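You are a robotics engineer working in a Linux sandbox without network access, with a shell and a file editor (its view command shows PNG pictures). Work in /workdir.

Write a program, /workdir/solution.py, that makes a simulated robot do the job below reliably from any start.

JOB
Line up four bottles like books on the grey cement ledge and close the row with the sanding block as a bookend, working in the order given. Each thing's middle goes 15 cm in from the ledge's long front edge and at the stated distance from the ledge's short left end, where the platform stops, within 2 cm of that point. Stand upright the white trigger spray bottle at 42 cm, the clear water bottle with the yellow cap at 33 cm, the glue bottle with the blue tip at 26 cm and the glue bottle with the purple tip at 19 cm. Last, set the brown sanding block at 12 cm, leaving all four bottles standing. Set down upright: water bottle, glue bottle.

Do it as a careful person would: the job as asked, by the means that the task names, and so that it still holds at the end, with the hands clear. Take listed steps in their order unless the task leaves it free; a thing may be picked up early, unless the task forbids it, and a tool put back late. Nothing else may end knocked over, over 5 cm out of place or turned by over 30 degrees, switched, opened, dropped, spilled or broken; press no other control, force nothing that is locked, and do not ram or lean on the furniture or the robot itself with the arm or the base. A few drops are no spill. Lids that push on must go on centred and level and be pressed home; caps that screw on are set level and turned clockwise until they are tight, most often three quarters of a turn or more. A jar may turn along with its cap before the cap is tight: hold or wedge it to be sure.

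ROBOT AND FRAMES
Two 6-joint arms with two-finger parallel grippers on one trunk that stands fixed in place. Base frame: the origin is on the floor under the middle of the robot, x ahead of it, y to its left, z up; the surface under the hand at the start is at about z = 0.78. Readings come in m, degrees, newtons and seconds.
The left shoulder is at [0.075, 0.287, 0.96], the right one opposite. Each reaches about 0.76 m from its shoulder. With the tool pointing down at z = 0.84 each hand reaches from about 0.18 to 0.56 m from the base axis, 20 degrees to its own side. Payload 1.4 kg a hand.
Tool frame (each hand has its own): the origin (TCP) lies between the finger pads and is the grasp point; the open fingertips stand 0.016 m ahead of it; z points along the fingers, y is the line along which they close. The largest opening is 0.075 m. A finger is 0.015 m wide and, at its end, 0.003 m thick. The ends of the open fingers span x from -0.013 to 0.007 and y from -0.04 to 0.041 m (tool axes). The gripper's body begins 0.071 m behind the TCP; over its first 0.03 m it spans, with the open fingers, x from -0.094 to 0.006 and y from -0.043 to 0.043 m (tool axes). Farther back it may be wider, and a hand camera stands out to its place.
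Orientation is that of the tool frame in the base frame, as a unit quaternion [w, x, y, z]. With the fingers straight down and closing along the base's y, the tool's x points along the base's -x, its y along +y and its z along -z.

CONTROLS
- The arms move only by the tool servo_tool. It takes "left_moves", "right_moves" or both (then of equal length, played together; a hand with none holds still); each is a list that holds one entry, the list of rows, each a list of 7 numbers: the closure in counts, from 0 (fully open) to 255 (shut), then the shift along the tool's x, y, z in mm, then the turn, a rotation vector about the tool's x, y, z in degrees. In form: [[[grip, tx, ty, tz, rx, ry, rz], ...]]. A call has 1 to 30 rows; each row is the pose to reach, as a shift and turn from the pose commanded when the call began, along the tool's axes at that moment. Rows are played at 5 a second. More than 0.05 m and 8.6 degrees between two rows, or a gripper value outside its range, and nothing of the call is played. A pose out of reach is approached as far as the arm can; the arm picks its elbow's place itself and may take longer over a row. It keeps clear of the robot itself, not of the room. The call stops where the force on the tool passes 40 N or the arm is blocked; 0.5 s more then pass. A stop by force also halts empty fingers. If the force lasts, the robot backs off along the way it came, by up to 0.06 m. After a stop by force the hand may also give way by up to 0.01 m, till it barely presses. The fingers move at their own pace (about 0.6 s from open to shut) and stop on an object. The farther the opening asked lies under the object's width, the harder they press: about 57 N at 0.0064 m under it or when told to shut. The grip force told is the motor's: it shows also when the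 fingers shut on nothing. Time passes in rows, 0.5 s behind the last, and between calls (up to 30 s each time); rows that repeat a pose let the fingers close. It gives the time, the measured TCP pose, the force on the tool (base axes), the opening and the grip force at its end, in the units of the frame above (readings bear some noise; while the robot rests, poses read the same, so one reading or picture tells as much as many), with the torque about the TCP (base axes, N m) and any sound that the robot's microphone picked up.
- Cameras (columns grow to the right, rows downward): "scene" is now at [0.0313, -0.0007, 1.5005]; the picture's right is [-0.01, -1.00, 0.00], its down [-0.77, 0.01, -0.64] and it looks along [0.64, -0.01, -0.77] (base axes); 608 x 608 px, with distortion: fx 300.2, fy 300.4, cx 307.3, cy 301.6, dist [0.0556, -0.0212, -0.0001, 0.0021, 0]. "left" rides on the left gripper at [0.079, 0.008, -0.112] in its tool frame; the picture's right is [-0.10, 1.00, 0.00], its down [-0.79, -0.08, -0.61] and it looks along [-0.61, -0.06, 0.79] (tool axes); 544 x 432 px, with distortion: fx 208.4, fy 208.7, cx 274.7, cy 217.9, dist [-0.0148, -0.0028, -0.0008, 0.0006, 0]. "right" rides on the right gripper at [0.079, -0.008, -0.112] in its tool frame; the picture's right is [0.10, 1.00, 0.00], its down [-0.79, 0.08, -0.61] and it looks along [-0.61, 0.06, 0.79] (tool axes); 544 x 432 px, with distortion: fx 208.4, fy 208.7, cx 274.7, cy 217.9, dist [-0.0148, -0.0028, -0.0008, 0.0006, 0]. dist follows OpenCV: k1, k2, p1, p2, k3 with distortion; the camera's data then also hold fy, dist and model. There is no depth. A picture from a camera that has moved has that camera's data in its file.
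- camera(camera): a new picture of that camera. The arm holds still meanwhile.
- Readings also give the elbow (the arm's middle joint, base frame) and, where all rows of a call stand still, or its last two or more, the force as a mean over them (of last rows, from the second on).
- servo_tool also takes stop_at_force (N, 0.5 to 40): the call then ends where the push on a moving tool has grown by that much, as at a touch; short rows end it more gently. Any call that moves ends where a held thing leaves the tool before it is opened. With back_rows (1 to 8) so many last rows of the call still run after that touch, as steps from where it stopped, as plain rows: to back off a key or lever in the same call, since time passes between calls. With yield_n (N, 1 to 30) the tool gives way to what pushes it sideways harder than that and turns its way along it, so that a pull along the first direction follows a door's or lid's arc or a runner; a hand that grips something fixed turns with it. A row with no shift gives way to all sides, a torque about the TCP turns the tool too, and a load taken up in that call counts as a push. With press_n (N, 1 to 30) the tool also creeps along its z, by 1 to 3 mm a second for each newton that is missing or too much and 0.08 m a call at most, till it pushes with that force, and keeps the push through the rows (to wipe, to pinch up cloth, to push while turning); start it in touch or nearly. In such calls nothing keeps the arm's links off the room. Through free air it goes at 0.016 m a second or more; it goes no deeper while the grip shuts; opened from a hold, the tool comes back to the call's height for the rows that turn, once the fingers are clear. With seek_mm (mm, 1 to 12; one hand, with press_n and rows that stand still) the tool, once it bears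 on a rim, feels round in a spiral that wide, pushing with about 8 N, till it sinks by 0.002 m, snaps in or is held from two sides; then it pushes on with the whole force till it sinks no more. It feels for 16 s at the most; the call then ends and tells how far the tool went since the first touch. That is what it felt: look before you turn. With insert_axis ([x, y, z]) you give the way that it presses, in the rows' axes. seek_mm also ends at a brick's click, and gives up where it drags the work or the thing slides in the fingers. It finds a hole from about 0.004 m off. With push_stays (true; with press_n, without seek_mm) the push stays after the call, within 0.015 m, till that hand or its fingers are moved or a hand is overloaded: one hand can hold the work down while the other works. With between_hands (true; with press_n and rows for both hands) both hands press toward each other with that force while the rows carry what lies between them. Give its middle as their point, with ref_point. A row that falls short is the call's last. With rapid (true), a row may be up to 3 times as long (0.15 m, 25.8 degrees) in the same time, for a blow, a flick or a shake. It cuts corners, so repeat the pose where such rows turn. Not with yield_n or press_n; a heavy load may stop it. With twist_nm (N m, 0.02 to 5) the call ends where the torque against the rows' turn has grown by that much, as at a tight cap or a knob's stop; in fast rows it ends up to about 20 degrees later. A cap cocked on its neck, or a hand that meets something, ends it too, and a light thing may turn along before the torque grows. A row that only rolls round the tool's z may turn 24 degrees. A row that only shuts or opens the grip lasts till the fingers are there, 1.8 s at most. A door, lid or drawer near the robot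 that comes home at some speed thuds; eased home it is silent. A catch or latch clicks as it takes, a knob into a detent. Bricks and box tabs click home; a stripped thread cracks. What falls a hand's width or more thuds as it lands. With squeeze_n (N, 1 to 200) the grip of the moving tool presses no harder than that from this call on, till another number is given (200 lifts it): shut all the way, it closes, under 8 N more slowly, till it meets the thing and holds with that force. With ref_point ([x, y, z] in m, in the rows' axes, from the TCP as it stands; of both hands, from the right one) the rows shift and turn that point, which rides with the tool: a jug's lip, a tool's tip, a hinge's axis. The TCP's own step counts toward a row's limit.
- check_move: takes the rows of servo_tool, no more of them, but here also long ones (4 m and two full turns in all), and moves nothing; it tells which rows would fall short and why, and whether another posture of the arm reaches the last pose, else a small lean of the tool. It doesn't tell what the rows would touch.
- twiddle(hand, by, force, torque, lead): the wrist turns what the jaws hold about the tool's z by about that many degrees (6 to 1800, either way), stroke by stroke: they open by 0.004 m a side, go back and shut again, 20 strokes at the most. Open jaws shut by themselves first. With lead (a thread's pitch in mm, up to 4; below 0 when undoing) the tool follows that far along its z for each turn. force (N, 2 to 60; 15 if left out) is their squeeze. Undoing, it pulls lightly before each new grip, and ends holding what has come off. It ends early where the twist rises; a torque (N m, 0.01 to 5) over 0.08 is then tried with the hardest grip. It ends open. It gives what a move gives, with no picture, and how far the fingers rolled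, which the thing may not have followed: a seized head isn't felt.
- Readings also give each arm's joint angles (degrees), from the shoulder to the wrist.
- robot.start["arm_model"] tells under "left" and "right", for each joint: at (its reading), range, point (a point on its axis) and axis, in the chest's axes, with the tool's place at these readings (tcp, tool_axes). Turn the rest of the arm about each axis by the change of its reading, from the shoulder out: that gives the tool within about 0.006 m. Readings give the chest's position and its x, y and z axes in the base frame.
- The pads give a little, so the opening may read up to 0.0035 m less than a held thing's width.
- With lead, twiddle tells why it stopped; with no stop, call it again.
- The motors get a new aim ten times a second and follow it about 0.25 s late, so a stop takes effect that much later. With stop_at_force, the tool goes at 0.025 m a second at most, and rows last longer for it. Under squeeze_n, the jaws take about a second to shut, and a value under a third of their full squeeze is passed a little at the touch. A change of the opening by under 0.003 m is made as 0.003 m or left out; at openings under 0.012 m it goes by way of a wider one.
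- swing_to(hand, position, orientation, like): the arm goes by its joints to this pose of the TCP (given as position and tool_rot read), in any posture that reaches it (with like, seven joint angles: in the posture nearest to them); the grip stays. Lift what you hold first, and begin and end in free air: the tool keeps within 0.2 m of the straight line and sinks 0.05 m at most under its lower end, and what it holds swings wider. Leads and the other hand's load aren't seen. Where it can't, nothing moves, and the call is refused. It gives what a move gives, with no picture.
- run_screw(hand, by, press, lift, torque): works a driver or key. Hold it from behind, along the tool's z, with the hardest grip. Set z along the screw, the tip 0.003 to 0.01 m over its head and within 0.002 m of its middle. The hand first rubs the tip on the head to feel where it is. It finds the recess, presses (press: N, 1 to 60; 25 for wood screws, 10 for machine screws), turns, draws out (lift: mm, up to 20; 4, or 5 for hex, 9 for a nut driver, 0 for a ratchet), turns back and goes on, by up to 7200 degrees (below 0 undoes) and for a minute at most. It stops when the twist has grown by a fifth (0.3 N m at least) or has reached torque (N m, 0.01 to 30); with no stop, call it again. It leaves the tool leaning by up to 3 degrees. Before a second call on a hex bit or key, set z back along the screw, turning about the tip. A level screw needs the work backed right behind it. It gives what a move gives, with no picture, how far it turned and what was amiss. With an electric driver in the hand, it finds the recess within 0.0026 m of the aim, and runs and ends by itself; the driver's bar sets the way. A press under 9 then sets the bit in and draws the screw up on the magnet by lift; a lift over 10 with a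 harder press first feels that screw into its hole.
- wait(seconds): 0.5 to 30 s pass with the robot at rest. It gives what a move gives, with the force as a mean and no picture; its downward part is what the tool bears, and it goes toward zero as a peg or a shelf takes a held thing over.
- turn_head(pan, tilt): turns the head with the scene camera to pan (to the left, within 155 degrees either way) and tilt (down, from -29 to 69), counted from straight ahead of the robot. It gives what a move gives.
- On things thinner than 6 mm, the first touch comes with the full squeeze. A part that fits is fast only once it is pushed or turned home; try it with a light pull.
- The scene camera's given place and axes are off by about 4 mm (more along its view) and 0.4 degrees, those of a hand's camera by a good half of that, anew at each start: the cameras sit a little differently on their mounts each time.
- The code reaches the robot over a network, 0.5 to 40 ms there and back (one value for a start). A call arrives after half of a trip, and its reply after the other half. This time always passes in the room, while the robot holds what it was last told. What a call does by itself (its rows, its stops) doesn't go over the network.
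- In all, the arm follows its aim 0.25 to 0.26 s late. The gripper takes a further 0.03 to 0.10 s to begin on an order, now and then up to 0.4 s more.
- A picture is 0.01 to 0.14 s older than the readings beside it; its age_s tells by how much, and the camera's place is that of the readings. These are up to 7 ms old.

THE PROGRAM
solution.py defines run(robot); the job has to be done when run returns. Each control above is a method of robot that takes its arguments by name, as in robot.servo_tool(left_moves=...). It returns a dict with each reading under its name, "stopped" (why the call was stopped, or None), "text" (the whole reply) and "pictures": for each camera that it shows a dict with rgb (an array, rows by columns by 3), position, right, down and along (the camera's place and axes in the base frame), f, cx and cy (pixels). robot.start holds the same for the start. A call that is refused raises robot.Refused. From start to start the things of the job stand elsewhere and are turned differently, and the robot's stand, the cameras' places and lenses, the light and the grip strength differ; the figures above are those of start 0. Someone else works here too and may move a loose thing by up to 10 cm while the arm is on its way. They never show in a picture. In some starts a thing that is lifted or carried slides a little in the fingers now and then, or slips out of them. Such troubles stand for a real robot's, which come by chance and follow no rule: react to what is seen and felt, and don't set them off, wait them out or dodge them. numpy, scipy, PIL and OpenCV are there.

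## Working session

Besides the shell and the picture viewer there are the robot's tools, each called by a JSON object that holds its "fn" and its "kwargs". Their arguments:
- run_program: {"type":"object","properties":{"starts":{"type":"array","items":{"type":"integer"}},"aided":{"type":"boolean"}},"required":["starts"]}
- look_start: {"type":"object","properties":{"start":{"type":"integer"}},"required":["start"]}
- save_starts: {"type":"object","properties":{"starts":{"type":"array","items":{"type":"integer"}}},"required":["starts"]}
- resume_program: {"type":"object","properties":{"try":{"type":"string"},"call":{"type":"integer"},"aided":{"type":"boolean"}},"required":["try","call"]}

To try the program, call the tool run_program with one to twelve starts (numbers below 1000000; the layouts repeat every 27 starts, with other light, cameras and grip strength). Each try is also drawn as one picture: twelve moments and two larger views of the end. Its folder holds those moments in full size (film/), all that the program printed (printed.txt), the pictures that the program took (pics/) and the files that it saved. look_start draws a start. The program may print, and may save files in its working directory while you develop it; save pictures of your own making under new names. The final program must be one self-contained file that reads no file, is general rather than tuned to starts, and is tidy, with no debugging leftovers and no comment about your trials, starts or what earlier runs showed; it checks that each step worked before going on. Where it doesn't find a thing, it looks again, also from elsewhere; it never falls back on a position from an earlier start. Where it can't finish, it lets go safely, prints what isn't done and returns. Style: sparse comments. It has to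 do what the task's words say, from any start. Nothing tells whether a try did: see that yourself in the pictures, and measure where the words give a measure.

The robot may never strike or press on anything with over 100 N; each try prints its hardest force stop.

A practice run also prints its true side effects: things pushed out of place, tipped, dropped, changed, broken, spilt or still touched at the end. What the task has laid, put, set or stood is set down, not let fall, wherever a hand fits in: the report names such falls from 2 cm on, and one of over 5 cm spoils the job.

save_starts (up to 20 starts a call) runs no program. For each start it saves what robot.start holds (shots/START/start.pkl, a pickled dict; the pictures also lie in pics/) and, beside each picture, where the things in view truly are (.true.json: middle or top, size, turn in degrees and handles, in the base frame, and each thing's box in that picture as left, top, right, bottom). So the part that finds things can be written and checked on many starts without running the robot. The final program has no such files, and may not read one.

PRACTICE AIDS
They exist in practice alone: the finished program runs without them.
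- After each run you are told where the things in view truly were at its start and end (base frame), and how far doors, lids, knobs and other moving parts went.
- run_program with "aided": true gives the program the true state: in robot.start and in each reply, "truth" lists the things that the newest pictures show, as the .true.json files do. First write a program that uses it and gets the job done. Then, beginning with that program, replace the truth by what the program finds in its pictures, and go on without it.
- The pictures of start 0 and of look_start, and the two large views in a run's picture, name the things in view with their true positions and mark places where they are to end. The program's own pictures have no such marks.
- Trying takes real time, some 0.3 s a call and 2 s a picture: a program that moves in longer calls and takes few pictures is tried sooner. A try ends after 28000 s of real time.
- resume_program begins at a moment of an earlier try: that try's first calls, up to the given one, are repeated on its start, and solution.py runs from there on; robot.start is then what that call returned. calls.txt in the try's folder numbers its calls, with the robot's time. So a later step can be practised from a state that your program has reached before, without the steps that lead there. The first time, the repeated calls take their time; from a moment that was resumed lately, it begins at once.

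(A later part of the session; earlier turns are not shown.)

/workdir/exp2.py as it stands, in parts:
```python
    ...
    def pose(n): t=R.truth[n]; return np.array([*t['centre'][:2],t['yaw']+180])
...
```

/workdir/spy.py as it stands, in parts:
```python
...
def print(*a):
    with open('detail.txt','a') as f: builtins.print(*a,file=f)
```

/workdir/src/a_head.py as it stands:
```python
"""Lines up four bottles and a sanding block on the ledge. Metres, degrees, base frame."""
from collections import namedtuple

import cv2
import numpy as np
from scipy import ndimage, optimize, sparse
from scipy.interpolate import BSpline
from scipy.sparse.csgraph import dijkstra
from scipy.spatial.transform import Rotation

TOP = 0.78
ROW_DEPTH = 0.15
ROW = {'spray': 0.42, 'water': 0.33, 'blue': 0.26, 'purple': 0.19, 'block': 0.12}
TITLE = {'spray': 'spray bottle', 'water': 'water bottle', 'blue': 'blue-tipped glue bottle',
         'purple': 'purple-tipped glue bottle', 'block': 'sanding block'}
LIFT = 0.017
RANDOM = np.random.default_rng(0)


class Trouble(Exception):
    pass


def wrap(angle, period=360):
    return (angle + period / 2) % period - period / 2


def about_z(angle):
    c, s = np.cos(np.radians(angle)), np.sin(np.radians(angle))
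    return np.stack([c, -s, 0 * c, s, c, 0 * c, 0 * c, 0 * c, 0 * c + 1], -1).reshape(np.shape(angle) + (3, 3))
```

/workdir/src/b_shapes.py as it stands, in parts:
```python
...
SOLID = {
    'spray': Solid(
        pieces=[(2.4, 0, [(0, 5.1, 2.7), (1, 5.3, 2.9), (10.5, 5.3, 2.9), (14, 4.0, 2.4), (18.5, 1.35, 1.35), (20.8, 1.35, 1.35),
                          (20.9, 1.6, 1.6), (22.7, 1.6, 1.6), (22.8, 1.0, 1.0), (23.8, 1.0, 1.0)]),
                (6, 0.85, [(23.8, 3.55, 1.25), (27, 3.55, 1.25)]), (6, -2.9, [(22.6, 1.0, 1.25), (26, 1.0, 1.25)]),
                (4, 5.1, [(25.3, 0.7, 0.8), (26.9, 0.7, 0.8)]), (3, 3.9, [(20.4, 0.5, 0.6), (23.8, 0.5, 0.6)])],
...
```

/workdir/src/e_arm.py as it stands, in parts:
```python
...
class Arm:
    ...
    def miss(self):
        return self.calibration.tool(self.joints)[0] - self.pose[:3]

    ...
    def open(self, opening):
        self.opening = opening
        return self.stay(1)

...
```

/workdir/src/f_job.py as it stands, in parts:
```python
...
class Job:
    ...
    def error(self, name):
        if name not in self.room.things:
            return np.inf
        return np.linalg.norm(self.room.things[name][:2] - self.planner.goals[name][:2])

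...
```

```bash
cd /workdir; cat src/e_arm.py src/f_job.py; cat spy.py
```

```text
# ---------------------------------------------------------------- moving

GIVE = np.degrees(1 / np.array([80, 80, 80, 10, 10, 10]))
DRAG = np.array([0.2, 0.5, 0.35, 0.26, 0.2, 0.28])
# How far off may be: the six joints' zeros, the camera's turn and place on the hand, the arm's place in the scene.
DOUBTS = np.array([0.7, 1.6, 1.6, 2.6, 2, 2, 0.25, 0.25, 0.25, 0.0015, 0.002, 0.0015, 0.004, 0.003])


def tool_at(hand, joints):
    swing, lean, bend, nod, side, roll = np.radians(np.moveaxis(joints, -1, 0))[..., None]
    out, up = np.concatenate([np.cos(swing), np.sin(swing), 0 * swing], -1), np.array([0, 0, 1])

    def way(angle):
        return np.sin(angle) * out + np.cos(angle) * up

    dip = lean + bend + nod
    wrist = BASE[hand] + SHOULDER * out + UPPER_ARM * way(lean) + FOREARM * way(lean + bend - FOREARM_BEND) + LINK * way(dip)
    z, normal = way(dip) * np.cos(side) + np.cross(up, out) * np.sin(side), way(dip + np.pi / 2)
    x = normal * np.cos(roll) - np.cross(z, normal) * np.sin(roll)
    axes = np.stack([x, np.cross(z, x), z], -1)
    return wrist - axes @ WRIST, axes


def sag(hand, joints):
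    """How far each joint gives per newton hanging from the tool."""
    z = tool_at(hand, joints[..., None, :] + 0.01 * np.eye(7, 6))[0][..., 2]
    return (z[..., :6] - z[..., 6:]) / np.radians(0.01) * GIVE


def tool_read(reply, hand):
    w, x, y, z = reply[hand + '_tool_rot']
    return np.array(reply[hand + '_position']), Rotation.from_quat([x, y, z, w]).as_matrix()


class Calibration:
    """Where a hand truly is, learned from what its camera sees."""

    def __init__(self, hand, p, axes, view):
        self.hand, self.home = hand, posture(hand, p, axes)[0]
        self.mount = axes.T @ (view.p - p), axes.T @ view.axes
        self.errors, self.sightings = np.zeros(len(DOUBTS)), []

    def tool(self, joints, errors=None):
        errors = self.errors if errors is None else errors
        p, axes = tool_at(self.hand, joints + errors[:6])
        return p + np.r_[errors[12:], 0], axes

    def joints_for(self, poses):
        return posture(self.hand, poses[..., :3] - np.r_[self.errors[12:], 0], tool_axes(poses))[0] - self.errors[:6]

    def cameras(self, joints, errors):
        p, axes = self.tool(joints, errors)
        return p + axes @ (self.mount[0] + errors[9:12]), axes @ Rotation.from_rotvec(errors[6:9], degrees=True).as_matrix() @ self.mount[1]

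    def learn(self, view, test):
        def misses(errors):
            at_home = tool_at(self.hand, self.home + np.outer([0, 1], errors[:6]))[0]
            seen = [test(p, axes) for (_, test), p, axes in zip(self.sightings, *self.cameras(joints, errors))]
            return np.concatenate([errors / DOUBTS, (at_home[1] - at_home[0]) / 0.005, *[s / (1 + s @ s / 6) ** 0.35 for s in seen]])

        self.sightings = self.sightings[-23:] + [(view.joints, test)]
        joints = np.array([q for q, _ in self.sightings])
        self.errors = optimize.least_squares(misses, self.errors, x_scale=DOUBTS, ftol=1e-3).x
        view.p, view.axes = self.cameras(view.joints, self.errors)

    def level(self, view, opening):
        """Sets a picture straight by the room's edges, and learns from that."""
        axes = view.axes @ self.mount[1].T
        p = view.p - axes @ self.mount[0]
        view.joints, _, arm = posture(self.hand, p, axes)
        view.hide(*arm_balls(p, axes, arm, opening))
        view.p, view.axes = self.cameras(view.joints, self.errors)
        turn, covariance = view.misalignment(3 if len(self.sightings) < 3 else 1.5)
        straight = Rotation.from_rotvec(turn).as_matrix() @ view.axes
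        weights = np.linalg.cholesky(np.linalg.inv(covariance + np.radians(0.25) ** 2 * np.eye(3))).T
        self.learn(view, lambda p, axes: weights @ (axes @ straight.T - straight @ axes.T)[[2, 0, 1], [1, 2, 0]] / 2)
        return view

    def sight(self, view, seen, known):
        """Learns from a point that is seen in one place and known to be in another."""
        ray = (seen - view.p) @ view.axes / np.linalg.norm(seen - view.p)
        self.learn(view, lambda p, axes: np.cross(axes @ ray, known - p) / 0.0025)
        return view.axes @ ray


class Arm:
    """One arm. Its joints are soft, so each is told to go ahead by what load and friction will take."""

    def __init__(self, robot, hand):
        self.robot, self.hand = robot, hand
        view = View(robot.start['pictures'][hand])
        self.calibration = Calibration(hand, *tool_read(robot.start, hand), view)
        self.trim, self.sense, self.load = np.zeros(6), np.zeros(6), 0.0
        self.opening, self.stopped = 0.075, None
        self.note(robot.start)
        self.calibration.level(view, self.width)
        self.resync(0)

    def note(self, reply):
        self.joints, self.width = posture(self.hand, *tool_read(reply, self.hand))[0], reply[self.hand + '_grip_width']

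    def resync(self, lead):
        p, axes = self.calibration.tool(self.joints)
        self.pose = np.r_[p, np.degrees([np.arctan2(-axes[0, 1], axes[1, 1]), np.arctan2(-axes[2, 0], -axes[2, 2])])]
        self.wanted, self.command = self.joints, self.joints + lead

    def miss(self):
        return self.calibration.tool(self.joints)[0] - self.pose[:3]

    def balls(self):
        p, axes = self.calibration.tool(self.joints)
        arm = posture(self.hand, p, axes)[2]
        centres, radii = arm_balls(p, axes, arm, self.width)
        return np.vstack([centres, np.linspace(BASE[self.hand], arm[-1], 8)]), np.r_[radii + 0.004, [0.05] * 8]

    def look(self):
        return self.calibration.level(View(self.robot.camera(camera=self.hand)['pictures'][self.hand]), self.width)

    def send(self, poses):
        """Plays the poses as rows; any change of load, trim or calibration is blended in. False if it was cut short."""
        joints = self.calibration.joints_for(np.vstack([self.pose, poses]))
        fade = np.linspace(1, 0, len(joints))[:, None]
        joints += fade * (self.wanted - joints[0])
        lead = self.trim + self.load * sag(self.hand, joints)
        for k, step in enumerate(np.diff(joints, axis=0, prepend=joints[:1])):
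            self.sense = np.clip(self.sense + step / 0.25, -1, 1)
            lead[k] += DRAG * self.sense
        commands = joints + lead + fade * (self.command - joints[0] - lead[0])
        p, axes = tool_at(self.hand, commands)
        turns = Rotation.from_matrix(np.swapaxes(axes[:-1], 1, 2) @ axes[1:]).magnitude()
        parts = int(max(np.linalg.norm(np.diff(p, axis=0), axis=1).max() / 0.045, np.degrees(turns.max()) / 8)) + 1
        commands = np.concatenate([np.linspace(a, b, parts + 1)[1:] for a, b in zip(commands, commands[1:])])
        for piece in np.array_split(commands, (len(commands) + 29) // 30):
            p, axes = tool_at(self.hand, np.vstack([self.command, piece]))
            rows = np.c_[np.full(len(piece), round(255 * (1 - self.opening / 0.075))), (p[1:] - p[0]) @ axes[0] * 1000,
                         Rotation.from_matrix(axes[0].T @ axes[1:]).as_rotvec(degrees=True)]
            reply = self.robot.servo_tool(**{self.hand + '_moves': [rows.round(3).tolist()]})
            self.note(reply)
            self.command, self.stopped = piece[-1], reply['stopped']
            if self.stopped:
                self.load = 0.0
                self.resync(0)
                return False
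        self.pose, self.wanted = poses[-1].copy(), joints[-1]
        if any('out of reach' in key for key in reply) and np.linalg.norm(self.miss()) > 0.03:
            self.stopped = 'out of reach'
            self.resync(lead[-1])
        return not self.stopped

    def stay(self, rows=2):
        return self.send(np.tile(self.pose, (rows, 1)))

    def follow(self, path, step=0.036, turn=6.5):
        path = np.vstack([self.pose, path])
        change = np.diff(path, axis=0)
        clock = np.r_[0, np.cumsum(np.maximum(np.linalg.norm(change[:, :3], axis=1) / step,
                                              np.linalg.norm(change[:, 3:], axis=1) / turn) + 1e-6)]
        marks = np.linspace(0, clock[-1], int(clock[-1] / 26) + 2)
        for a, b in zip(marks, marks[1:]):
            n = np.arange(int(b - a) + 3)
            pace = np.cumsum(np.minimum(np.minimum(n + 1, len(n) - n), 3))
            times = a + (b - a) * pace / pace[-1]
            if not self.send(np.stack([np.interp(times, clock, v) for v in path.T], -1)):
                return False
        return True

    def bear(self):
        """Learns from the joints' lag what the hand carries, and makes up for it."""
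        for _ in range(5):
            give = sag(self.hand, self.joints)
            more = np.clip((self.wanted - self.joints) @ give / (give @ give + 0.02), -self.load, 2)
            if abs(more) < 0.3 or self.load + more > 12:
                break
            self.load += more
            if not self.stay(3):
                return False
        return self.settle()

    def settle(self, tries=3):
        """Takes up what lag is left, unless it is so large that something must be in the way."""
        for _ in range(tries):
            lag, miss = self.calibration.joints_for(self.pose) - self.joints, np.linalg.norm(self.miss())
            if miss < 0.002 and np.abs(lag).max() < 0.8 or miss > 0.03:
                break
            lag = self.wanted - self.joints
            sense = np.clip(self.sense + lag / 0.4, -1, 1)
            self.trim = np.clip(self.trim + 0.7 * lag - 0.5 * DRAG * (sense - self.sense), -2.5, 2.5)
            self.sense = sense
            if not self.stay():
                return False
        return np.linalg.norm(self.miss()) < 0.008

    def open(self, opening):
        self.opening = opening
        return self.stay(1)

    def way_to(self, room, target):
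        """A free way for the empty hand, high up where it can be."""
        def cost(poses):
            return room.arm_cost(self.hand, poses, self.opening) + np.clip((TOP + 0.31 - poses[..., 2]) / 0.1, 0, 1.5)

        allowed = max(BAD, cost(np.stack([self.pose, target])).max() + 5)
        for rise in (0.08, 0.14, 0.0, 0.2, 0.05, 0.12):
            knots = np.linspace(self.pose, target, 6)
            knots[1:-1, 2] = np.minimum(knots[1:-1, 2] + rise, TOP + 0.37)
            path, costs = route(cost, knots, np.array([0.05, 0.05, 0.04, 18, 14]), 90, 14)
            if costs.max() < allowed:
                return path
        raise Trouble(f'no free way for the {self.hand} hand')


# ---------------------------------------------------------------- the job

# The nozzle faces the robot and the glue bottles stand edge-on; the block is longer than its place, so the row gives a little.
YAW = {'spray': 180, 'water': 0, 'blue': 0, 'purple': 0, 'block': 90}
YIELD = {'spray': 0.003, 'water': 0.003, 'blue': 0.004, 'purple': 0.008, 'block': -0.002}
LOOKOUTS = [('left', [0.4, 0.36, 1.12, -45, 62]), ('right', [0.4, -0.36, 1.12, 45, 62]),
            ('left', [0.3, 0.15, 1.12, -25, 55]), ('right', [0.3, -0.15, 1.12, 25, 55])]


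class Job:
    def __init__(self, robot):
        self.robot = robot
        self.arms = {hand: Arm(robot, hand) for hand in BASE}
        self.room = self.planner = self.levelling = None
        self.sharp, self.placings = set(), dict.fromkeys(ROW, 0)

    def overview(self):
        view = View(self.robot.camera(camera='scene')['pictures']['scene'])
        for arm in self.arms.values():
            view.hide(*arm.balls())
        if self.levelling is None:
            self.levelling = Rotation.from_rotvec(view.misalignment(0.5)[0]).as_matrix()
        view.axes = self.levelling @ view.axes
        return view

    def begin(self):
        for hand, arm in self.arms.items():
            x, y, z = arm.pose[:3]
            if not arm.follow([[x, y, max(z, TOP + 0.22), 0, 12], [x, y, TOP + 0.35, 0, 42], PARK[hand]], 0.03):
                raise Trouble(f'the {hand} hand was stopped')
            arm.settle()
            arm.look()
        for pan, tilt in (0, 53), (0, 53), (12, 58), (-12, 48):
            self.robot.turn_head(pan=pan, tilt=tilt)
            self.levelling = None
            corner = self.overview().corner()
            if corner is not None:
                break
        else:
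            raise Trouble("the ledge's corner wasn't found")
        self.room = Room(corner, {}, Clutter(corner))
        self.planner = Planner({n: np.r_[corner + [ROW_DEPTH, -ROW[n] - YIELD[n]], YAW[n]] for n in ROW})

    def search(self, view, name):
        pose, quality = view.search(name, self.room.corner + [0, -0.9], self.room.corner + [0.52, 0])
        if quality > 0.25:
            self.room.things[name] = pose
        return quality > 0.25

    def update(self, view):
        """Follows the things in a scene picture; gives those that are not where they were."""
        moved = []
        for name, old in list(self.room.things.items()):
            if view.shows(self.room, name):
                pose, quality, _ = view.track(name, old, [0.01, 0.01, 4, 0])
                if quality > 0.25:
                    self.room.things[name] = pose[:3]
                    self.sharp.add(name)
                elif not self.search(view, name):
                    del self.room.things[name]
                if name not in self.room.things or np.linalg.norm((self.room.things[name] - old)[:2]) > 0.012:
                    moved.append(name)
        return moved

    def survey(self):
        for attempt in range(2):
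            view = self.overview()
            self.update(view)
            self.sharp |= {name for name in ROW if name not in self.room.things and self.search(view, name)}
            self.room.clutter.update(view, self.room.things)
            if len(self.room.things) == len(ROW):
                return
        for hand, lookout in LOOKOUTS:
            missing, arm = [name for name in ROW if name not in self.room.things], self.arms[hand]
            if missing:
                self.travel(arm, np.array(lookout, float))
                view = arm.look()
                self.sharp -= {name for name in missing if self.search(view, name)}
                self.travel(arm, PARK[hand])

    def error(self, name):
        if name not in self.room.things:
            return np.inf
        return np.linalg.norm(self.room.things[name][:2] - self.planner.goals[name][:2])

    def undone(self):
        """What is still to be set, in order. A thing is set right before the next one's turn; later only if it must be."""
        todo = []
        for k, name in enumerate(ROW):
            settled = self.placings[name] > 2 or any(self.placings[later] for later in list(ROW)[k + 1:])
            if not self.placings[name] or self.error(name) > (0.014 if settled else 0.008):
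                todo.append(name)
        return todo

    def travel(self, arm, target):
        for _ in range(3):
            if arm.follow(arm.way_to(self.room, target)):
                return
        raise Trouble(f'the {arm.hand} hand was stopped: {arm.stopped}')

    def aim(self, arm, name, pose):
        """How far from this pose the hand's camera finds the thing, across its line of sight; None if it isn't there."""
        view = arm.look()
        found, quality, _ = view.track(name, pose, [0.012, 0.012, 3, 0.008])
        middle = SOLID[name].in_sight(pose, view.p).mean(0, keepdims=True)
        seen, known = placed(middle, found)[0] + [0, 0, found[3]], placed(middle, pose)[0]
        if quality < 0.2 or np.linalg.norm(seen - known) > 0.035:
            return None
        ray = (seen - view.p) / np.linalg.norm(seen - view.p)
        if name in self.sharp:
            ray = arm.calibration.sight(view, seen, known)
        return view.p + ray * ((known - view.p) @ ray) - known

    def take(self, arm, move):
        """Closes the fingers on the thing, from the start of the way in. False if it was not to be had."""
        name, hold = move.name, move.hold
        if self.update(self.overview()):
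            return False
        pose = self.room.things[name]
        grasp = grasp_pose(hold, *pose[:2], move.path[0, 2])
        off = self.aim(arm, name, pose)
        if off is None:
            del self.room.things[name]
            return False
        grasp[:3] += off
        if not (arm.follow(backed_off(grasp, hold.way), 0.008, 2) and arm.settle()):
            return False
        if not arm.follow(grasp, 0.012) or np.linalg.norm(arm.miss()) > 0.009:
            return False
        off = self.aim(arm, name, pose)
        if off is None or np.linalg.norm(off) > 0.015:
            return False
        grasp[:3] = grasp_pose(hold, *pose[:2], 0 + move.path[0, 2])[:3] + off
        return arm.follow(grasp, 0.004, 2) and arm.settle(2) and arm.open(0) and abs(arm.width - hold.width) < 0.008

    def bring(self, arm, move):
        """Lifts the thing just clear, carries it, and sets it down. False if it got away."""
        name, hold, free = move.name, move.hold, self.room.without(move.name)
        up = np.array([0, 0, LIFT + arm.pose[2] - TOP - hold.z, 0, 0])

        def poses(path):
            return grasp_pose(hold, *np.moveaxis(path, -1, 0)) + up

        def cost(path):
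            return free.arm_cost(arm.hand, poses(path), hold.width) + free.thing_cost(name, path - [0, 0, move.turn])

        def holding(done):
            return done and abs(arm.width - hold.width) < 0.01

        knots = np.stack([np.interp(np.linspace(0, 1, 8), np.linspace(0, 1, len(move.path)), v) for v in move.path.T], -1)
        knots[0, :2] = self.room.things[name][:2]
        path = route(cost, knots, np.array([0.012, 0.012, 8]) * min(1, len(move.path) / 6))[0]
        trim, arm.load = arm.trim, SOLID[name].weight
        done = holding(arm.follow(arm.pose + [0, 0, LIFT, 0, 0], 0.004)) and holding(arm.bear() or not arm.stopped)
        done = done and holding(arm.follow(poses(path), 0.014, 5)) and holding(arm.settle() or not arm.stopped)
        if not arm.stopped:
            done = holding(arm.follow(arm.pose - [0, 0, LIFT, 0, 0], 0.004)) and done
        arm.trim, arm.load = trim, 0.0
        if not arm.stopped:
            arm.send(np.linspace(arm.pose, arm.pose - [0, 0, 0.002, 0, 0], 6))
        heading = np.radians(arm.pose[3])
        self.room.things[name] = np.r_[arm.pose[:2] + hold.back * np.array([np.cos(heading), np.sin(heading)]), arm.pose[3] - move.turn]
        return done

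    def carry(self, move):
        arm, hold = self.arms[move.hand], move.hold
        before = backed_off(grasp_pose(hold, *move.path[0]), hold.way)
        arm.open(hold.opening)
        self.travel(arm, before)
        arm.settle()
        if self.take(arm, move):
            if self.bring(arm, move) and np.allclose(move.path[-1, :2], self.planner.goals[move.name][:2]):
                self.placings[move.name] += 1
            before = backed_off(arm.pose, hold.way)
        arm.open(hold.opening)
        arm.follow(before, 0.015)
        self.travel(arm, PARK[move.hand])

    def work(self):
        self.begin()
        for _ in range(30):
            self.survey()
            todo = self.undone()
            if not todo:
                return
            lost = [name for name in todo if name not in self.room.things]
            if lost:
                raise Trouble(f"the {TITLE[lost[0]]} wasn't found standing on the ledge")
            move = self.planner.next_move(self.room, todo)
            if move is None:
                raise Trouble(f'no way was found to bring the {TITLE[todo[0]]}')
            self.carry(move)
        raise Trouble('too many tries')


def run(robot):
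    job = Job(robot)
    try:
        job.work()
    except (Trouble, robot.Refused) as trouble:
        print('Stopped:', trouble)
    left = job.undone() if job.planner else list(ROW)
    print('Not done: ' + ', '.join(TITLE[name] for name in left) if left else 'The row is complete.')
import pickle, time
class Spy:
    def __init__(s, r):
        s.r=r; s.start=r.start; s.log=[]; s.tag=''; s.truth={}; s.Refused=r.Refused; s.held=None; s.n=0; s.take(r.start)
    def take(s, rep):
        T=rep.get('truth') or []
        if isinstance(T,dict): T=T['things']
        glue=[t for t in T if t['name']=='glue bottle']
        for t in T:
            n={'spray bottle':'spray','water bottle':'water','sanding block':'block'}.get(t['name'],t['name'])
            if n=='glue bottle':
                c=np.array(t['centre'][:2])
                if 'blue' in s.truth and 'purple' in s.truth:
                    d={k:np.linalg.norm(np.array(s.truth[k]['centre'][:2])-c) for k in ['blue','purple']}
                    n=min(d,key=d.get)
                    if s.held in d:
                        o='blue' if s.held=='purple' else 'purple'
                        n=o if d[o]<0.02 else s.held
                    elif len(glue)==2 and d[n]>0.003:
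                        o=[g for g in glue if g is not t][0]
                        e={k:np.linalg.norm(np.array(s.truth[k]['centre'][:2])-o['centre'][:2]) for k in d}
                        if min(e.values())<0.003: n=max(e,key=e.get)
                else: n='blue' if round(t['centre'][1]*100)%5==4 else 'purple'
            s.truth[n]=t
    def __getattr__(s,name):
        def f(**kw):
            rep=getattr(s.r,name)(**kw); s.take(rep); s.n+=1
            s.log.append((s.tag,name,kw,{k:v for k,v in rep.items() if k not in('pictures','truth')},dict(s.truth),s.held))
            return rep
        return f
def run(robot):
    R=Spy(robot)
    try: job(R)
    finally: pickle.dump(R.log,open('log.pkl','wb'))
import builtins
def print(*a):
    with open('detail.txt','a') as f: builtins.print(*a,file=f)
```

```bash
cd /workdir; cat dev.py | head -40; cat vis.py | head -60; cat mont.py; ls runs | tail -20; python - <<'E'
import json,glob
f=sorted(glob.glob('shots/0/pics/*scene*.true.json'))[0]
print(open(f).read()[:1500])
E
```

```text
import pickle, json, glob, sys
for f in ['kin','cam','devmove']: exec(open(f'/workdir/parts/{f}.py').read())
from mont import mont
def load(path):
    j=json.load(open(path.replace('.png','.json'))); j['rgb']=cv2.imread(path)[...,::-1].copy(); return Cam(j)
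def truth_of(layout):
    th={}
    for c in ['scene','left','right']:
        for t in json.load(open(f'/workdir/shots/{layout%27}/pics/000_{c}.true.json'))['things']:
            n=t['name']
            if n=='glue bottle': th.setdefault('g',{})[t['centre'][1]]=t
            else: th[n]=t
    g=[th['g'][k] for k in sorted(th['g'])]
    o={'spray':th['spray bottle'],'water':th['water bottle'],'blue':g[0],'purple':g[1],'block':th['sanding block']}
    o={k:np.array([*v['centre'][:2],v['yaw']+180]) for k,v in o.items()}
    c=th['cement end']['top']; o['corner']=np.array([c[0]-0.22,c[1]+0.275]); return o
def parked():
    return [(int(d.split('start')[1]),sorted(glob.glob(d+'/pics/*_scene.png'))[-1]) for d in sorted(glob.glob('/workdir/runs/007_*'))]+[(0,'/workdir/runs/004_start0/pics/005_scene.png')]
import pickle, json, glob, sys, re
for f in ['a_head','b_shapes','c_plan','d_view','e_arm','f_job']: exec(open(f'/workdir/src/{f}.py').read())
from mont import mont
def pic(path):
    j=json.load(open(path.replace('.png','.json'))); j['rgb']=cv2.imread(path)[...,::-1].copy(); return j
def shots(pattern):
    """(run, tag, camera, png, truth, held, last readings)"""
    for d in sorted(glob.glob('/workdir/runs/'+pattern)):
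        log=pickle.load(open(d+'/log.pkl','rb')); last={}; P=iter([p for p in sorted(glob.glob(d+'/pics/*.png'),key=lambda p:int(p.split('/')[-1].split('_')[0])) if '/000_' not in p])
        for i,(tag,name,kw,rep,tr,held) in enumerate(log):
            if 'left_position' in rep: last=rep
            if name=='camera': yield d.split('/')[-1],tag,kw['camera'],next(P),tr,held,last
def view_of(s):
    v=View(pic(s[3]))
    for h in BASE:
        p,A=tool_read(s[6],h); c,r=arm_balls(p,A,posture(h,p,A)[2],s[6][h+'_grip_width']); v.hide(c,r+0.003)
    return v
def level(v,d=.5): v.axes=Rotation.from_rotvec(v.misalignment(d)[0]).as_matrix()@v.axes; return v
def tpose(t): return np.array([*t['centre'][:2],t['yaw']+180,t['foot_top_z'][0]-TOP])
def outline(v,name,pose,im,k,off=(0,0)):
    S=SOLID[name]; pose=np.r_[pose,0]
    for power,shift,rings in S.pieces:
        m=np.zeros(im.shape[:2],np.uint8); a=np.radians(np.arange(0,360,5)); o=np.c_[np.cos(a),np.sin(a)]; o/=(np.abs(o)**power).sum(1,keepdims=True)**(1/power)
        R=[((v.project(np.c_[shift+o[:,0]*r[1],o[:,1]*r[2],0*a+r[0]]/100@about_z(-pose[2])+[pose[0],pose[1],TOP+pose[3]])-off+.5)*k-.5).clip(-3000,3000) for r in rings]
        for p,q in zip(R,R[1:]): cv2.fillConvexPoly(m,cv2.convexHull(np.vstack([p,q]).round().astype(np.int32)),1)
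        im[(m>0)&(cv2.erode(m,np.ones((3,3)))==0)]=(0,0,255)
def targets(pattern):
    S=list(shots(pattern))
    for i,s in enumerate(S):
        if s[2]!='scene':
            n=s[5] or next((t[5] for t in S[i:i+4] if t[5] and t[0]==s[0]),None)
            if n: yield s,n
import cv2,sys,numpy as np
def mont(ims,cols):
    h=max(i.shape[0] for i in ims);w=max(i.shape[1] for i in ims)
    rows=(len(ims)+cols-1)//cols
    o=np.zeros((rows*h,cols*w,3),np.uint8)
    for k,i in enumerate(ims):
        o[(k//cols)*h:(k//cols)*h+i.shape[0],(k%cols)*w:(k%cols)*w+i.shape[1]]=i
    return o
007_start112
007_start113
007_start114
007_start115
007_start116
007_start117
007_start118
007_start119
008_start0
009_start27
009_start32
010_start28
010_start30
010_start33
010_start35
010_start40
010_start42
010_start47
010_start50
011_start40
{"time_s": 0.0, "things": [{"name": "spray bottle", "centre": [0.371, -0.202, 0.915], "size": [0.111, 0.058, 0.27], "yaw": -90.0, "tilt": 0, "foot_top_z": [0.78, 1.05], "box": [362, 312, 428, 391]}, {"name": "cement end", "top": [0.51, 0.08, 0.78], "size": [0.48, 0.38], "yaw": -90.0}, {"name": "water bottle", "centre": [0.646, -0.141, 0.886], "size": [0.064, 0.064, 0.213], "yaw": 89.0, "tilt": 0, "foot_top_z": [0.78, 0.993], "box": [337, 248, 364, 306]}, {"name": "glue bottle", "centre": [0.58, -0.01, 0.867], "size": [0.066, 0.042, 0.175], "yaw": -90.0, "tilt": 0, "foot_top_z": [0.78, 0.955], "box": [294, 273, 318, 320]}, {"name": "glue bottle", "centre": [0.58, 0.1, 0.867], "size": [0.066, 0.042, 0.175], "yaw": -90.0, "tilt": 0, "foot_top_z": [0.78, 0.955], "box": [254, 286, 280, 319]}, {"name": "sanding block", "centre": [0.356, 0.185, 0.795], "size": [0.11, 0.062, 0.03], "yaw": -90.0, "tilt": 0, "foot_top_z": [0.78, 0.81], "box": [201, 371, 252, 400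]}, {"name": "spray bottle trigger", "centre": [0.371, -0.165, 1.005], "handles": [[0.371, -0.158, 1.0]], "moves": "turns", "axis": [-1.0, 0.0, 0.0], "pivot": [0.371, -0.169, 1.028], "now": -0.0, "shut_open": [0.0, 20.0], "box": [380, 326, 390, 340]}, {"name": "paint brush", "centre": [0.43, -0.35, 0.788], "size": [0.185, 0.035, 0.017], "yaw": 0.0, "tilt": 0, "foot_top_z": [0.78, 0.797], "handles": [[0.375, -0.35, 0.788]], "box": [420, 328, 451, 395]}, {"name": "rubber stamp", "centre": [0.61, -0.41, 0.819], "size": [0.062, 0.03
```

```bash
cd /workdir; cat > spy2.py <<'E'


# ======== development wrapper
import pickle, builtins, time, traceback
def note(*a):
    with open('detail.txt','a') as f: builtins.print(*a,file=f)
def mm(v): return np.round(np.asarray(v,float)*1000).astype(int).tolist()
class Spy:
    def __init__(s, r):
        s.r=r; s.start=r.start; s.log=[]; s.tag=''; s.truth={}; s.Refused=r.Refused; s.held=None; s.n=0; s.t=0; s.take(r.start)
    def take(s, rep):
        s.t=rep.get('time_s',s.t)
        T=rep.get('truth') or []
        if isinstance(T,dict): T=T['things']
        glue=[t for t in T if t['name']=='glue bottle']
        for t in T:
            n={'spray bottle':'spray','water bottle':'water','sanding block':'block'}.get(t['name'],t['name'])
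            if n=='glue bottle':
                c=np.array(t['centre'][:2])
                if 'blue' in s.truth and 'purple' in s.truth:
                    d={k:np.linalg.norm(np.array(s.truth[k]['centre'][:2])-c) for k in ['blue','purple']}
                    n=min(d,key=d.get)
                    if s.held in d:
                        o='blue' if s.held=='purple' else 'purple'
                        n=o if d[o]<0.02 else s.held
                    elif len(glue)==2 and d[n]>0.003:
                        o=[g for g in glue if g is not t][0]
                        e={k:np.linalg.norm(np.array(s.truth[k]['centre'][:2])-o['centre'][:2]) for k in d}
                        if min(e.values())<0.003: n=max(e,key=e.get)
                else: n='blue' if round(t['centre'][1]*100)%5==4 else 'purple'
            if n in ROW and n in s.truth and n!=s.held:
                d=np.subtract(t['centre'],s.truth[n]['centre'])
                if np.linalg.norm(d)>0.004 or abs(t['tilt']-s.truth[n]['tilt'])>2: note(f'   !! {n} moved {mm(d)} tilt {t["tilt"]} in {s.tag} call {s.n} t {s.t}')
            s.truth[n]=t
    def __getattr__(s,name):
        def f(**kw):
            rep=getattr(s.r,name)(**kw); s.n+=1; s.take(rep)
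            if rep.get('stopped'): note(f'   !! STOP in {s.tag} call {s.n}:',rep['stopped'][:150])
            s.log.append((s.tag,name,kw,{k:v for k,v in rep.items() if k not in('pictures','truth')},dict(s.truth),s.held))
            return rep
        return f
    def vs(s,n,pose):
        if n not in s.truth: return mm(pose[:2])+[round(pose[2])]
        t=s.truth[n]; return mm(pose[:2]-np.array(t['centre'][:2]))+[round(wrap(pose[2]-t['yaw']-180,SOLID[n].period))]
    def tr(s,n):
        if n not in s.truth: return ''
        t=s.truth[n]; return f"true {mm(t['centre'][:2])} foot {mm([t['foot_top_z'][0]-TOP])[0]} yaw {round(wrap(t['yaw']+180))} tilt {t['tilt']}"
def spy_on(cls,name,before=None,after=None):
    old=getattr(cls,name)
    def f(self,*a,**k):
        tag=SPY.tag; SPY.tag=tag+'/'+name
        if before: before(self,*a,**k)
        try: r=old(self,*a,**k)
        finally: SPY.tag=tag
        if after: after(self,r,*a,**k)
        return r
    setattr(cls,name,f)
exec(HOOKS)
_run=run
def run(robot):
    global SPY
    SPY=Spy(robot); t0=time.process_time()
    try: _run(SPY)
    except Exception: builtins.print(traceback.format_exc()[-700:])
    finally:
        pickle.dump(SPY.log,open('log.pkl','wb'))
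        builtins.print(f'calls {SPY.n} time {SPY.t:.0f} cpu {time.process_time()-t0:.0f}')
E
cat > hooks.py <<'E'
def _held(n): SPY.held=n
spy_on(Job,'begin',after=lambda j,r: note('corner',mm(j.room.corner), mm(j.room.corner-(np.array(SPY.truth['cement end']['top'][:2])+[-.22,.275])) if 'cement end' in SPY.truth else ''))
spy_on(Job,'survey',after=lambda j,r: note(f'survey t{SPY.t:.0f}',{n:SPY.vs(n,p) for n,p in j.room.things.items()},'err',{n:mm([j.error(n)])[0] for n in j.room.things if j.placings[n]}))
spy_on(Job,'carry',before=lambda j,m: note(f'CARRY call {SPY.n} t{SPY.t:.0f}',m.name,m.hand,m.hold.pitch,'turn',m.turn,mm(m.path[0,:2]),round(m.path[0,2]),'->',mm(m.path[-1,:2]),round(m.path[-1,2]),'cost',round(m.cost,1)),after=lambda j,r,m:(_held(None),note('  left at',SPY.tr(m.name))))
spy_on(Job,'aim',after=lambda j,r,arm,n,pose: note('  aim',None if r is None else mm(r),'miss',mm(arm.miss()),'errs',np.round(arm.calibration.errors[:6],1).tolist(),mm(arm.calibration.errors[12:])))
spy_on(Job,'take',after=lambda j,r,arm,m: (note('  take',r,'width',arm.width,'miss',mm(arm.miss()),SPY.tr(m.name)),_held(m.name if r else None)))
spy_on(Job,'bring',after=lambda j,r,arm,m: note('  bring',r,'width',arm.width,'miss',mm(arm.miss()),SPY.tr(m.name),'believed',SPY.vs(m.name,j.room.things[m.name])))
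spy_on(Job,'travel')
spy_on(Arm,'bear',after=lambda a,r: note('  bear',r,round(a.load,1),'miss',mm(a.miss()),SPY.tr(SPY.held)))
spy_on(Arm,'settle')
E
cat > build.sh <<'E'
#!/bin/bash
cd /workdir
cat src/a_head.py src/b_shapes.py src/c_plan.py src/d_view.py src/e_arm.py src/f_job.py > final.py
if [ "$1" = final ]; then cp final.py solution.py; else
python - <<'P'
s=open('final.py').read()+open('spy2.py').read().replace('exec(HOOKS)',open('hooks.py').read())
open('solution.py','w').write(s)
P
fi
python -c "import ast;ast.parse(open('solution.py').read())"
E
chmod +x build.sh; ./build.sh; python -c "import solution"
```

```text
(no output)
```

{"fn": "run_program", "kwargs": {"starts": [0,1], "aided": true}}

```text
start 0: the program ran to its end; ended at 299 s after 173 calls; force stops 0; side effects: none; picture: runs/012_start0/film.png
truly, at the start (base frame, m): spray bottle middle [0.371, -0.202, 0.915], turned -90.0 degrees; cement end top [0.51, 0.08, 0.78], turned -90.0 degrees; water bottle middle [0.646, -0.141, 0.886], turned 89.0 degrees; glue bottle middle [0.58, -0.01, 0.867], turned -90.0 degrees; glue bottle middle [0.58, 0.1, 0.867], turned -90.0 degrees; sanding block middle [0.356, 0.185, 0.795], turned -90.0 degrees; spray bottle trigger middle [0.371, -0.165, 1.005], turned to -0.0 degrees (shut 0.0, open 20.0); paint brush middle [0.43, -0.35, 0.788], turned 0.0 degrees; rubber stamp middle [0.61, -0.41, 0.819], turned -75.0 degrees
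truly, at the end (base frame, m): spray bottle middle [0.439, -0.063, 0.915], turned -2.0 degrees; cement end top [0.51, 0.08, 0.78], turned -90.0 degrees; water bottle middle [0.441, 0.03, 0.886], turned 60.0 degrees; glue bottle middle [0.443, 0.097, 0.867], turned -174.0 degrees; glue bottle middle [0.443, 0.161, 0.867], turned -11.0 degrees; sanding block middle [0.442, 0.239, 0.795], turned -90.0 degrees; paint brush middle [0.43, -0.35, 0.788], turned 0.0 degrees
truly, parts that move: spray bottle trigger turns from 0 (shut) to 20 (open) degrees: -0 at the start, -0 to -0 on the way, -0 at the end
The row is complete.
calls 173 time 299 cpu 41

start 1: the program ran to its end; ended at 51 s after 22 calls; force stops 0; side effects: brush tipped; spray tipped; spray on the floor; brush was pushed out of place; spray was dropped, not set down; picture: runs/012_start1/film.png
truly, at the start (base frame, m): spray bottle middle [0.466, -0.203, 0.915], turned -90.0 degrees; cement end top [0.51, 0.13, 0.78], turned -90.0 degrees; water bottle middle [0.57, -0.07, 0.886], turned -90.0 degrees; glue bottle middle [0.58, 0.04, 0.867], turned -90.0 degrees; glue bottle middle [0.58, 0.15, 0.867], turned -90.0 degrees; sanding block middle [0.337, 0.098, 0.795], turned -90.0 degrees; paint brush middle [0.43, -0.3, 0.788], turned 0.0 degrees; spray bottle trigger middle [0.466, -0.167, 1.005], turned to -0.0 degrees (shut 0.0, open 20.0); rubber stamp middle [0.61, -0.36, 0.819], turned -75.0 degrees; ink pad middle [0.64, -0.21, 0.788], turned -90.0 degrees; lid middle [0.57, -0.07, 0.99], turned -90.0 degrees; tile shard middle [0.791, -0.297, 0.775], turned -90.0 degrees; mortar lump middle [0.797, -0.226, 0.783], turned -90.0 degrees
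truly, at the end (base frame, m): cement end top [0.51, 0.13, 0.78], turned -90.0 degrees; water bottle middle [0.57, -0.07, 0.886], turned -90.0 degrees; glue bottle middle [0.58, 0.04, 0.867], turned -90.0 degrees; glue bottle middle [0.58, 0.15, 0.867], turned -90.0 degrees; sanding block middle [0.337, 0.098, 0.795], turned -90.0 degrees
truly, parts that move: spray bottle trigger turns from 0 (shut) to 20 (open) degrees: -0 at the start, -0 to -0 on the way, -0 at the end
Stopped: the spray bottle wasn't found standing on the ledge
Not done: spray bottle, water bottle, blue-tipped glue bottle, purple-tipped glue bottle, sanding block
calls 22 time 51 cpu 15
```

```bash
cd /workdir; cut -c1-230 runs/012_start0/detail.txt | head -80; echo; cut -c1-230 runs/012_start1/detail.txt | head -30; cut -c1-200 runs/012_start1/calls.txt | head -24
```

```text
corner [288, 364] [-2, 9]
survey t12 {'spray': [-2, 3, 2], 'water': [0, 4, 1], 'blue': [-2, 5, -5], 'purple': [-1, 5, 10], 'block': [-4, 4, 0]} err {}
CARRY call 9 t12 spray left 62 turn 180 [369, -199] -88 -> [438, -59] 0 cost 1.5
  aim [0, 0, 0] miss [5, 3, -1] errs [0.1, 0.8, -0.1, 0.8, -0.2, 0.8] [1, 0]
  aim [-1, 0, 0] miss [1, 2, 1] errs [0.2, 0.8, -0.2, 1.0, -0.1, 0.3] [1, 0]
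  take True width 0.0239 miss [1, 0, 0] true [371, -202] foot 0 yaw 90 tilt 0
  bear True 8.4 miss [1, -1, -1] true [369, -203] foot 11 yaw 91 tilt 0
  bring True width 0.0239 miss [-1, -2, 2] true [449, -58] foot 0 yaw 178 tilt 1 believed [-11, -1, 2]
  left at true [450, -57] foot 0 yaw 178 tilt 0
survey t59 {'spray': [-1, -1, -6], 'water': [0, 4, 1], 'blue': [-3, 5, -5], 'purple': [-2, 6, 10], 'block': [-4, 5, 0]} err {'spray': 11}
CARRY call 31 t59 spray left 62 turn 180 [449, -58] -8 -> [438, -59] 0 cost 0.2
  aim [0, -1, 1] miss [-1, 6, -1] errs [0.3, 0.7, -0.2, 1.7, -0.1, -0.3] [0, 1]
  aim [0, 0, -1] miss [-1, 1, 1] errs [0.3, 0.6, -0.3, 1.7, -0.0, -0.3] [0, 1]
  take True width 0.0239 miss [1, 1, -1] true [451, -59] foot 0 yaw 171 tilt 0
  bear True 8.2 miss [0, 0, -1] true [449, -60] foot 14 yaw 171 tilt 0
  bring True width 0.0239 miss [0, 0, 1] true [439, -63] foot 0 yaw 178 tilt 0 believed [-1, 4, 2]
  left at true [439, -63] foot 0 yaw 178 tilt 0
survey t100 {'spray': [1, 3, 0], 'water': [0, 4, 1], 'blue': [-2, 5, -5], 'purple': [-2, 5, 10], 'block': [-4, 5, 0]} err {'spray': 2}
CARRY call 54 t100 water right 65 turn 0 [646, -137] 15 -> [438, 31] -15 cost 5.2
  aim [0, -1, 0] miss [0, 1, 0] errs [0.6, 1.3, -0.4, 1.9, -2.2, 1.6] [0, 1]
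  aim [1, -2, 0] miss [0, 1, 0] errs [0.5, 1.3, -0.4, 2.0, -2.2, 1.6] [-1, 2]
  take True width 0.0292 miss [1, -1, 1] true [646, -140] foot 0 yaw -91 tilt 0
  bear True 4.5 miss [0, 1, 0] true [644, -142] foot 12 yaw -90 tilt 1
  bring True width 0.0292 miss [1, 1, 2] true [440, 31] foot 0 yaw -120 tilt 1 believed [-2, 0, 0]
  left at true [441, 30] foot 0 yaw -120 tilt 0
survey t147 {'spray': [0, 2, -2], 'water': [-3, 4, 0], 'blue': [-3, 5, -5], 'purple': [-2, 5, 10], 'block': [-4, 5, 0]} err {'spray': 3, 'water': 3}
CARRY call 80 t147 blue left 50 turn 30 [577, -5] -65 -> [468, 145] -75 cost 3.1
  aim [-3, 0, -2] miss [1, 1, 1] errs [0.4, 0.7, -0.4, 1.7, -0.3, -0.3] [0, 1]
  aim [-2, -1, -1] miss [0, 0, 7] errs [0.5, 0.7, -0.4, 1.8, -0.3, -0.3] [1, 1]
  take True width 0.0288 miss [1, -1, 2] true [580, -10] foot 0 yaw 90 tilt 0
  bear True 3.3 miss [0, 0, -2] true [577, -10] foot 10 yaw 90 tilt 1
  bring True width 0.0288 miss [1, 0, 3] true [472, 140] foot 0 yaw 80 tilt 0 believed [-4, 5, -5]
  left at true [472, 139] foot 0 yaw 80 tilt 0
survey t190 {'spray': [0, -3, -8], 'water': [-2, 4, 0], 'blue': [-2, 5, -5], 'purple': [-2, 6, 10], 'block': [-4, 5, 0]} err {'spray': 7, 'water': 3}
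CARRY call 106 t190 blue left 35 turn 90 [470, 144] -15 -> [438, 100] -90 cost 1.7
  aim [-1, -2, -1] miss [1, 2, 0] errs [0.6, 0.8, -0.6, 1.8, -0.4, -0.3] [0, 2]
  aim [-1, -1, -1] miss [-2, 2, -5] errs [0.6, 0.8, -0.6, 1.8, -0.5, -0.2] [0, 2]
  take True width 0.0288 miss [1, -1, -2] true [472, 139] foot 0 yaw 80 tilt 0
  bear True 2.7 miss [1, 0, 1] true [472, 139] foot 18 yaw 80 tilt 0
  bring True width 0.0288 miss [0, 0, 0] true [441, 97] foot 0 yaw 6 tilt 1 believed [-3, 3, -6]
  left at true [443, 97] foot 0 yaw 6 tilt 0
survey t226 {'spray': [0, 1, -3], 'water': [-2, 5, 0], 'blue': [-1, 5, -6], 'purple': [-2, 5, 10], 'block': [-4, 5, 0]} err {'spray': 3, 'water': 4, 'blue': 4}
CARRY call 127 t226 purple left 65 turn 0 [578, 105] -80 -> [438, 166] 0 cost 5.5
  aim [-2, 0, -4] miss [0, 0, 0] errs [0.8, 0.8, -0.6, 1.8, -0.8, -0.3] [0, 2]
  aim [-1, -1, -3] miss [-1, 0, 4] errs [0.9, 0.8, -0.7, 1.9, -0.9, -0.4] [0, 2]
  take True width 0.0274 miss [0, -1, 1] true [580, 100] foot 0 yaw 90 tilt 0
  bear True 3.7 miss [0, -1, 2] true [579, 100] foot 16 yaw 90 tilt 0
  bring True width 0.0274 miss [1, -2, 5] true [443, 162] foot 0 yaw 169 tilt 0 believed [-5, 4, 11]
  left at true [443, 161] foot 0 yaw 169 tilt 0
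survey t269 {'spray': [1, 1, -3], 'water': [-2, 4, 0], 'blue': [-3, 5, -6], 'purple': [-2, 6, 11], 'block': [-4, 5, 0]} err {'spray': 3, 'water': 3, 'blue': 3, 'purple': 4}
CARRY call 156 t269 block left 40 turn 0 [352, 190] -90 -> [438, 246] -90 cost 6.3
  aim [0, 0, 0] miss [-1, -1, 0] errs [0.9, 0.8, -0.7, 1.9, -1.1, -0.4] [0, 2]
  aim [2, 0, 0] miss [-1, -1, -1] errs [1.0, 0.7, -0.6, 1.8, -1.2, -0.4] [0, 1]
  take True width 0.0612 miss [0, 0, 0] true [358, 185] foot 0 yaw 90 tilt 0
  bear True 0.5 miss [-1, -1, -1] true [356, 185] foot 15 yaw 89 tilt 0
  bring True width 0.0612 miss [-1, -1, 1] true [442, 239] foot 0 yaw 90 tilt 0 believed [-4, 7, 0]
  left at true [442, 239] foot 0 yaw 90 tilt 0
survey t299 {'spray': [1, 1, -4], 'water': [-3, 4, 0], 'blue': [-2, 6, -6], 'purple': [-2, 5, 11], 'block': [-3, 10, -1]} err {'spray': 3, 'water': 3, 'blue': 4, 'purple': 3, 'block': 3}

   !! spray moved [-200, 133, -866] tilt 91 in /begin call 3 t 8.9
corner [291, 412] [1, 7]
survey t51 {'water': [1, 2, 0], 'blue': [0, 2, 0], 'purple': [1, 2, 10], 'block': [0, 2, -1]} err {}
1 4.4 s servo_tool
2 4.4 s camera
3 8.9 s servo_tool
4 9.8 s servo_tool
5 10.7 s servo_tool
6 10.7 s camera
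7 11.9 s turn_head
8 11.9 s camera
9 12.1 s camera
10 15.3 s camera
11 21.0 s servo_tool
12 21.0 s camera
13 26.5 s servo_tool
14 29.8 s servo_tool
15 29.8 s camera
16 35.4 s servo_tool
17 38.1 s servo_tool
18 38.1 s camera
19 42.9 s servo_tool
20 45.8 s servo_tool
21 45.8 s camera
22 51.0 s servo_tool
```

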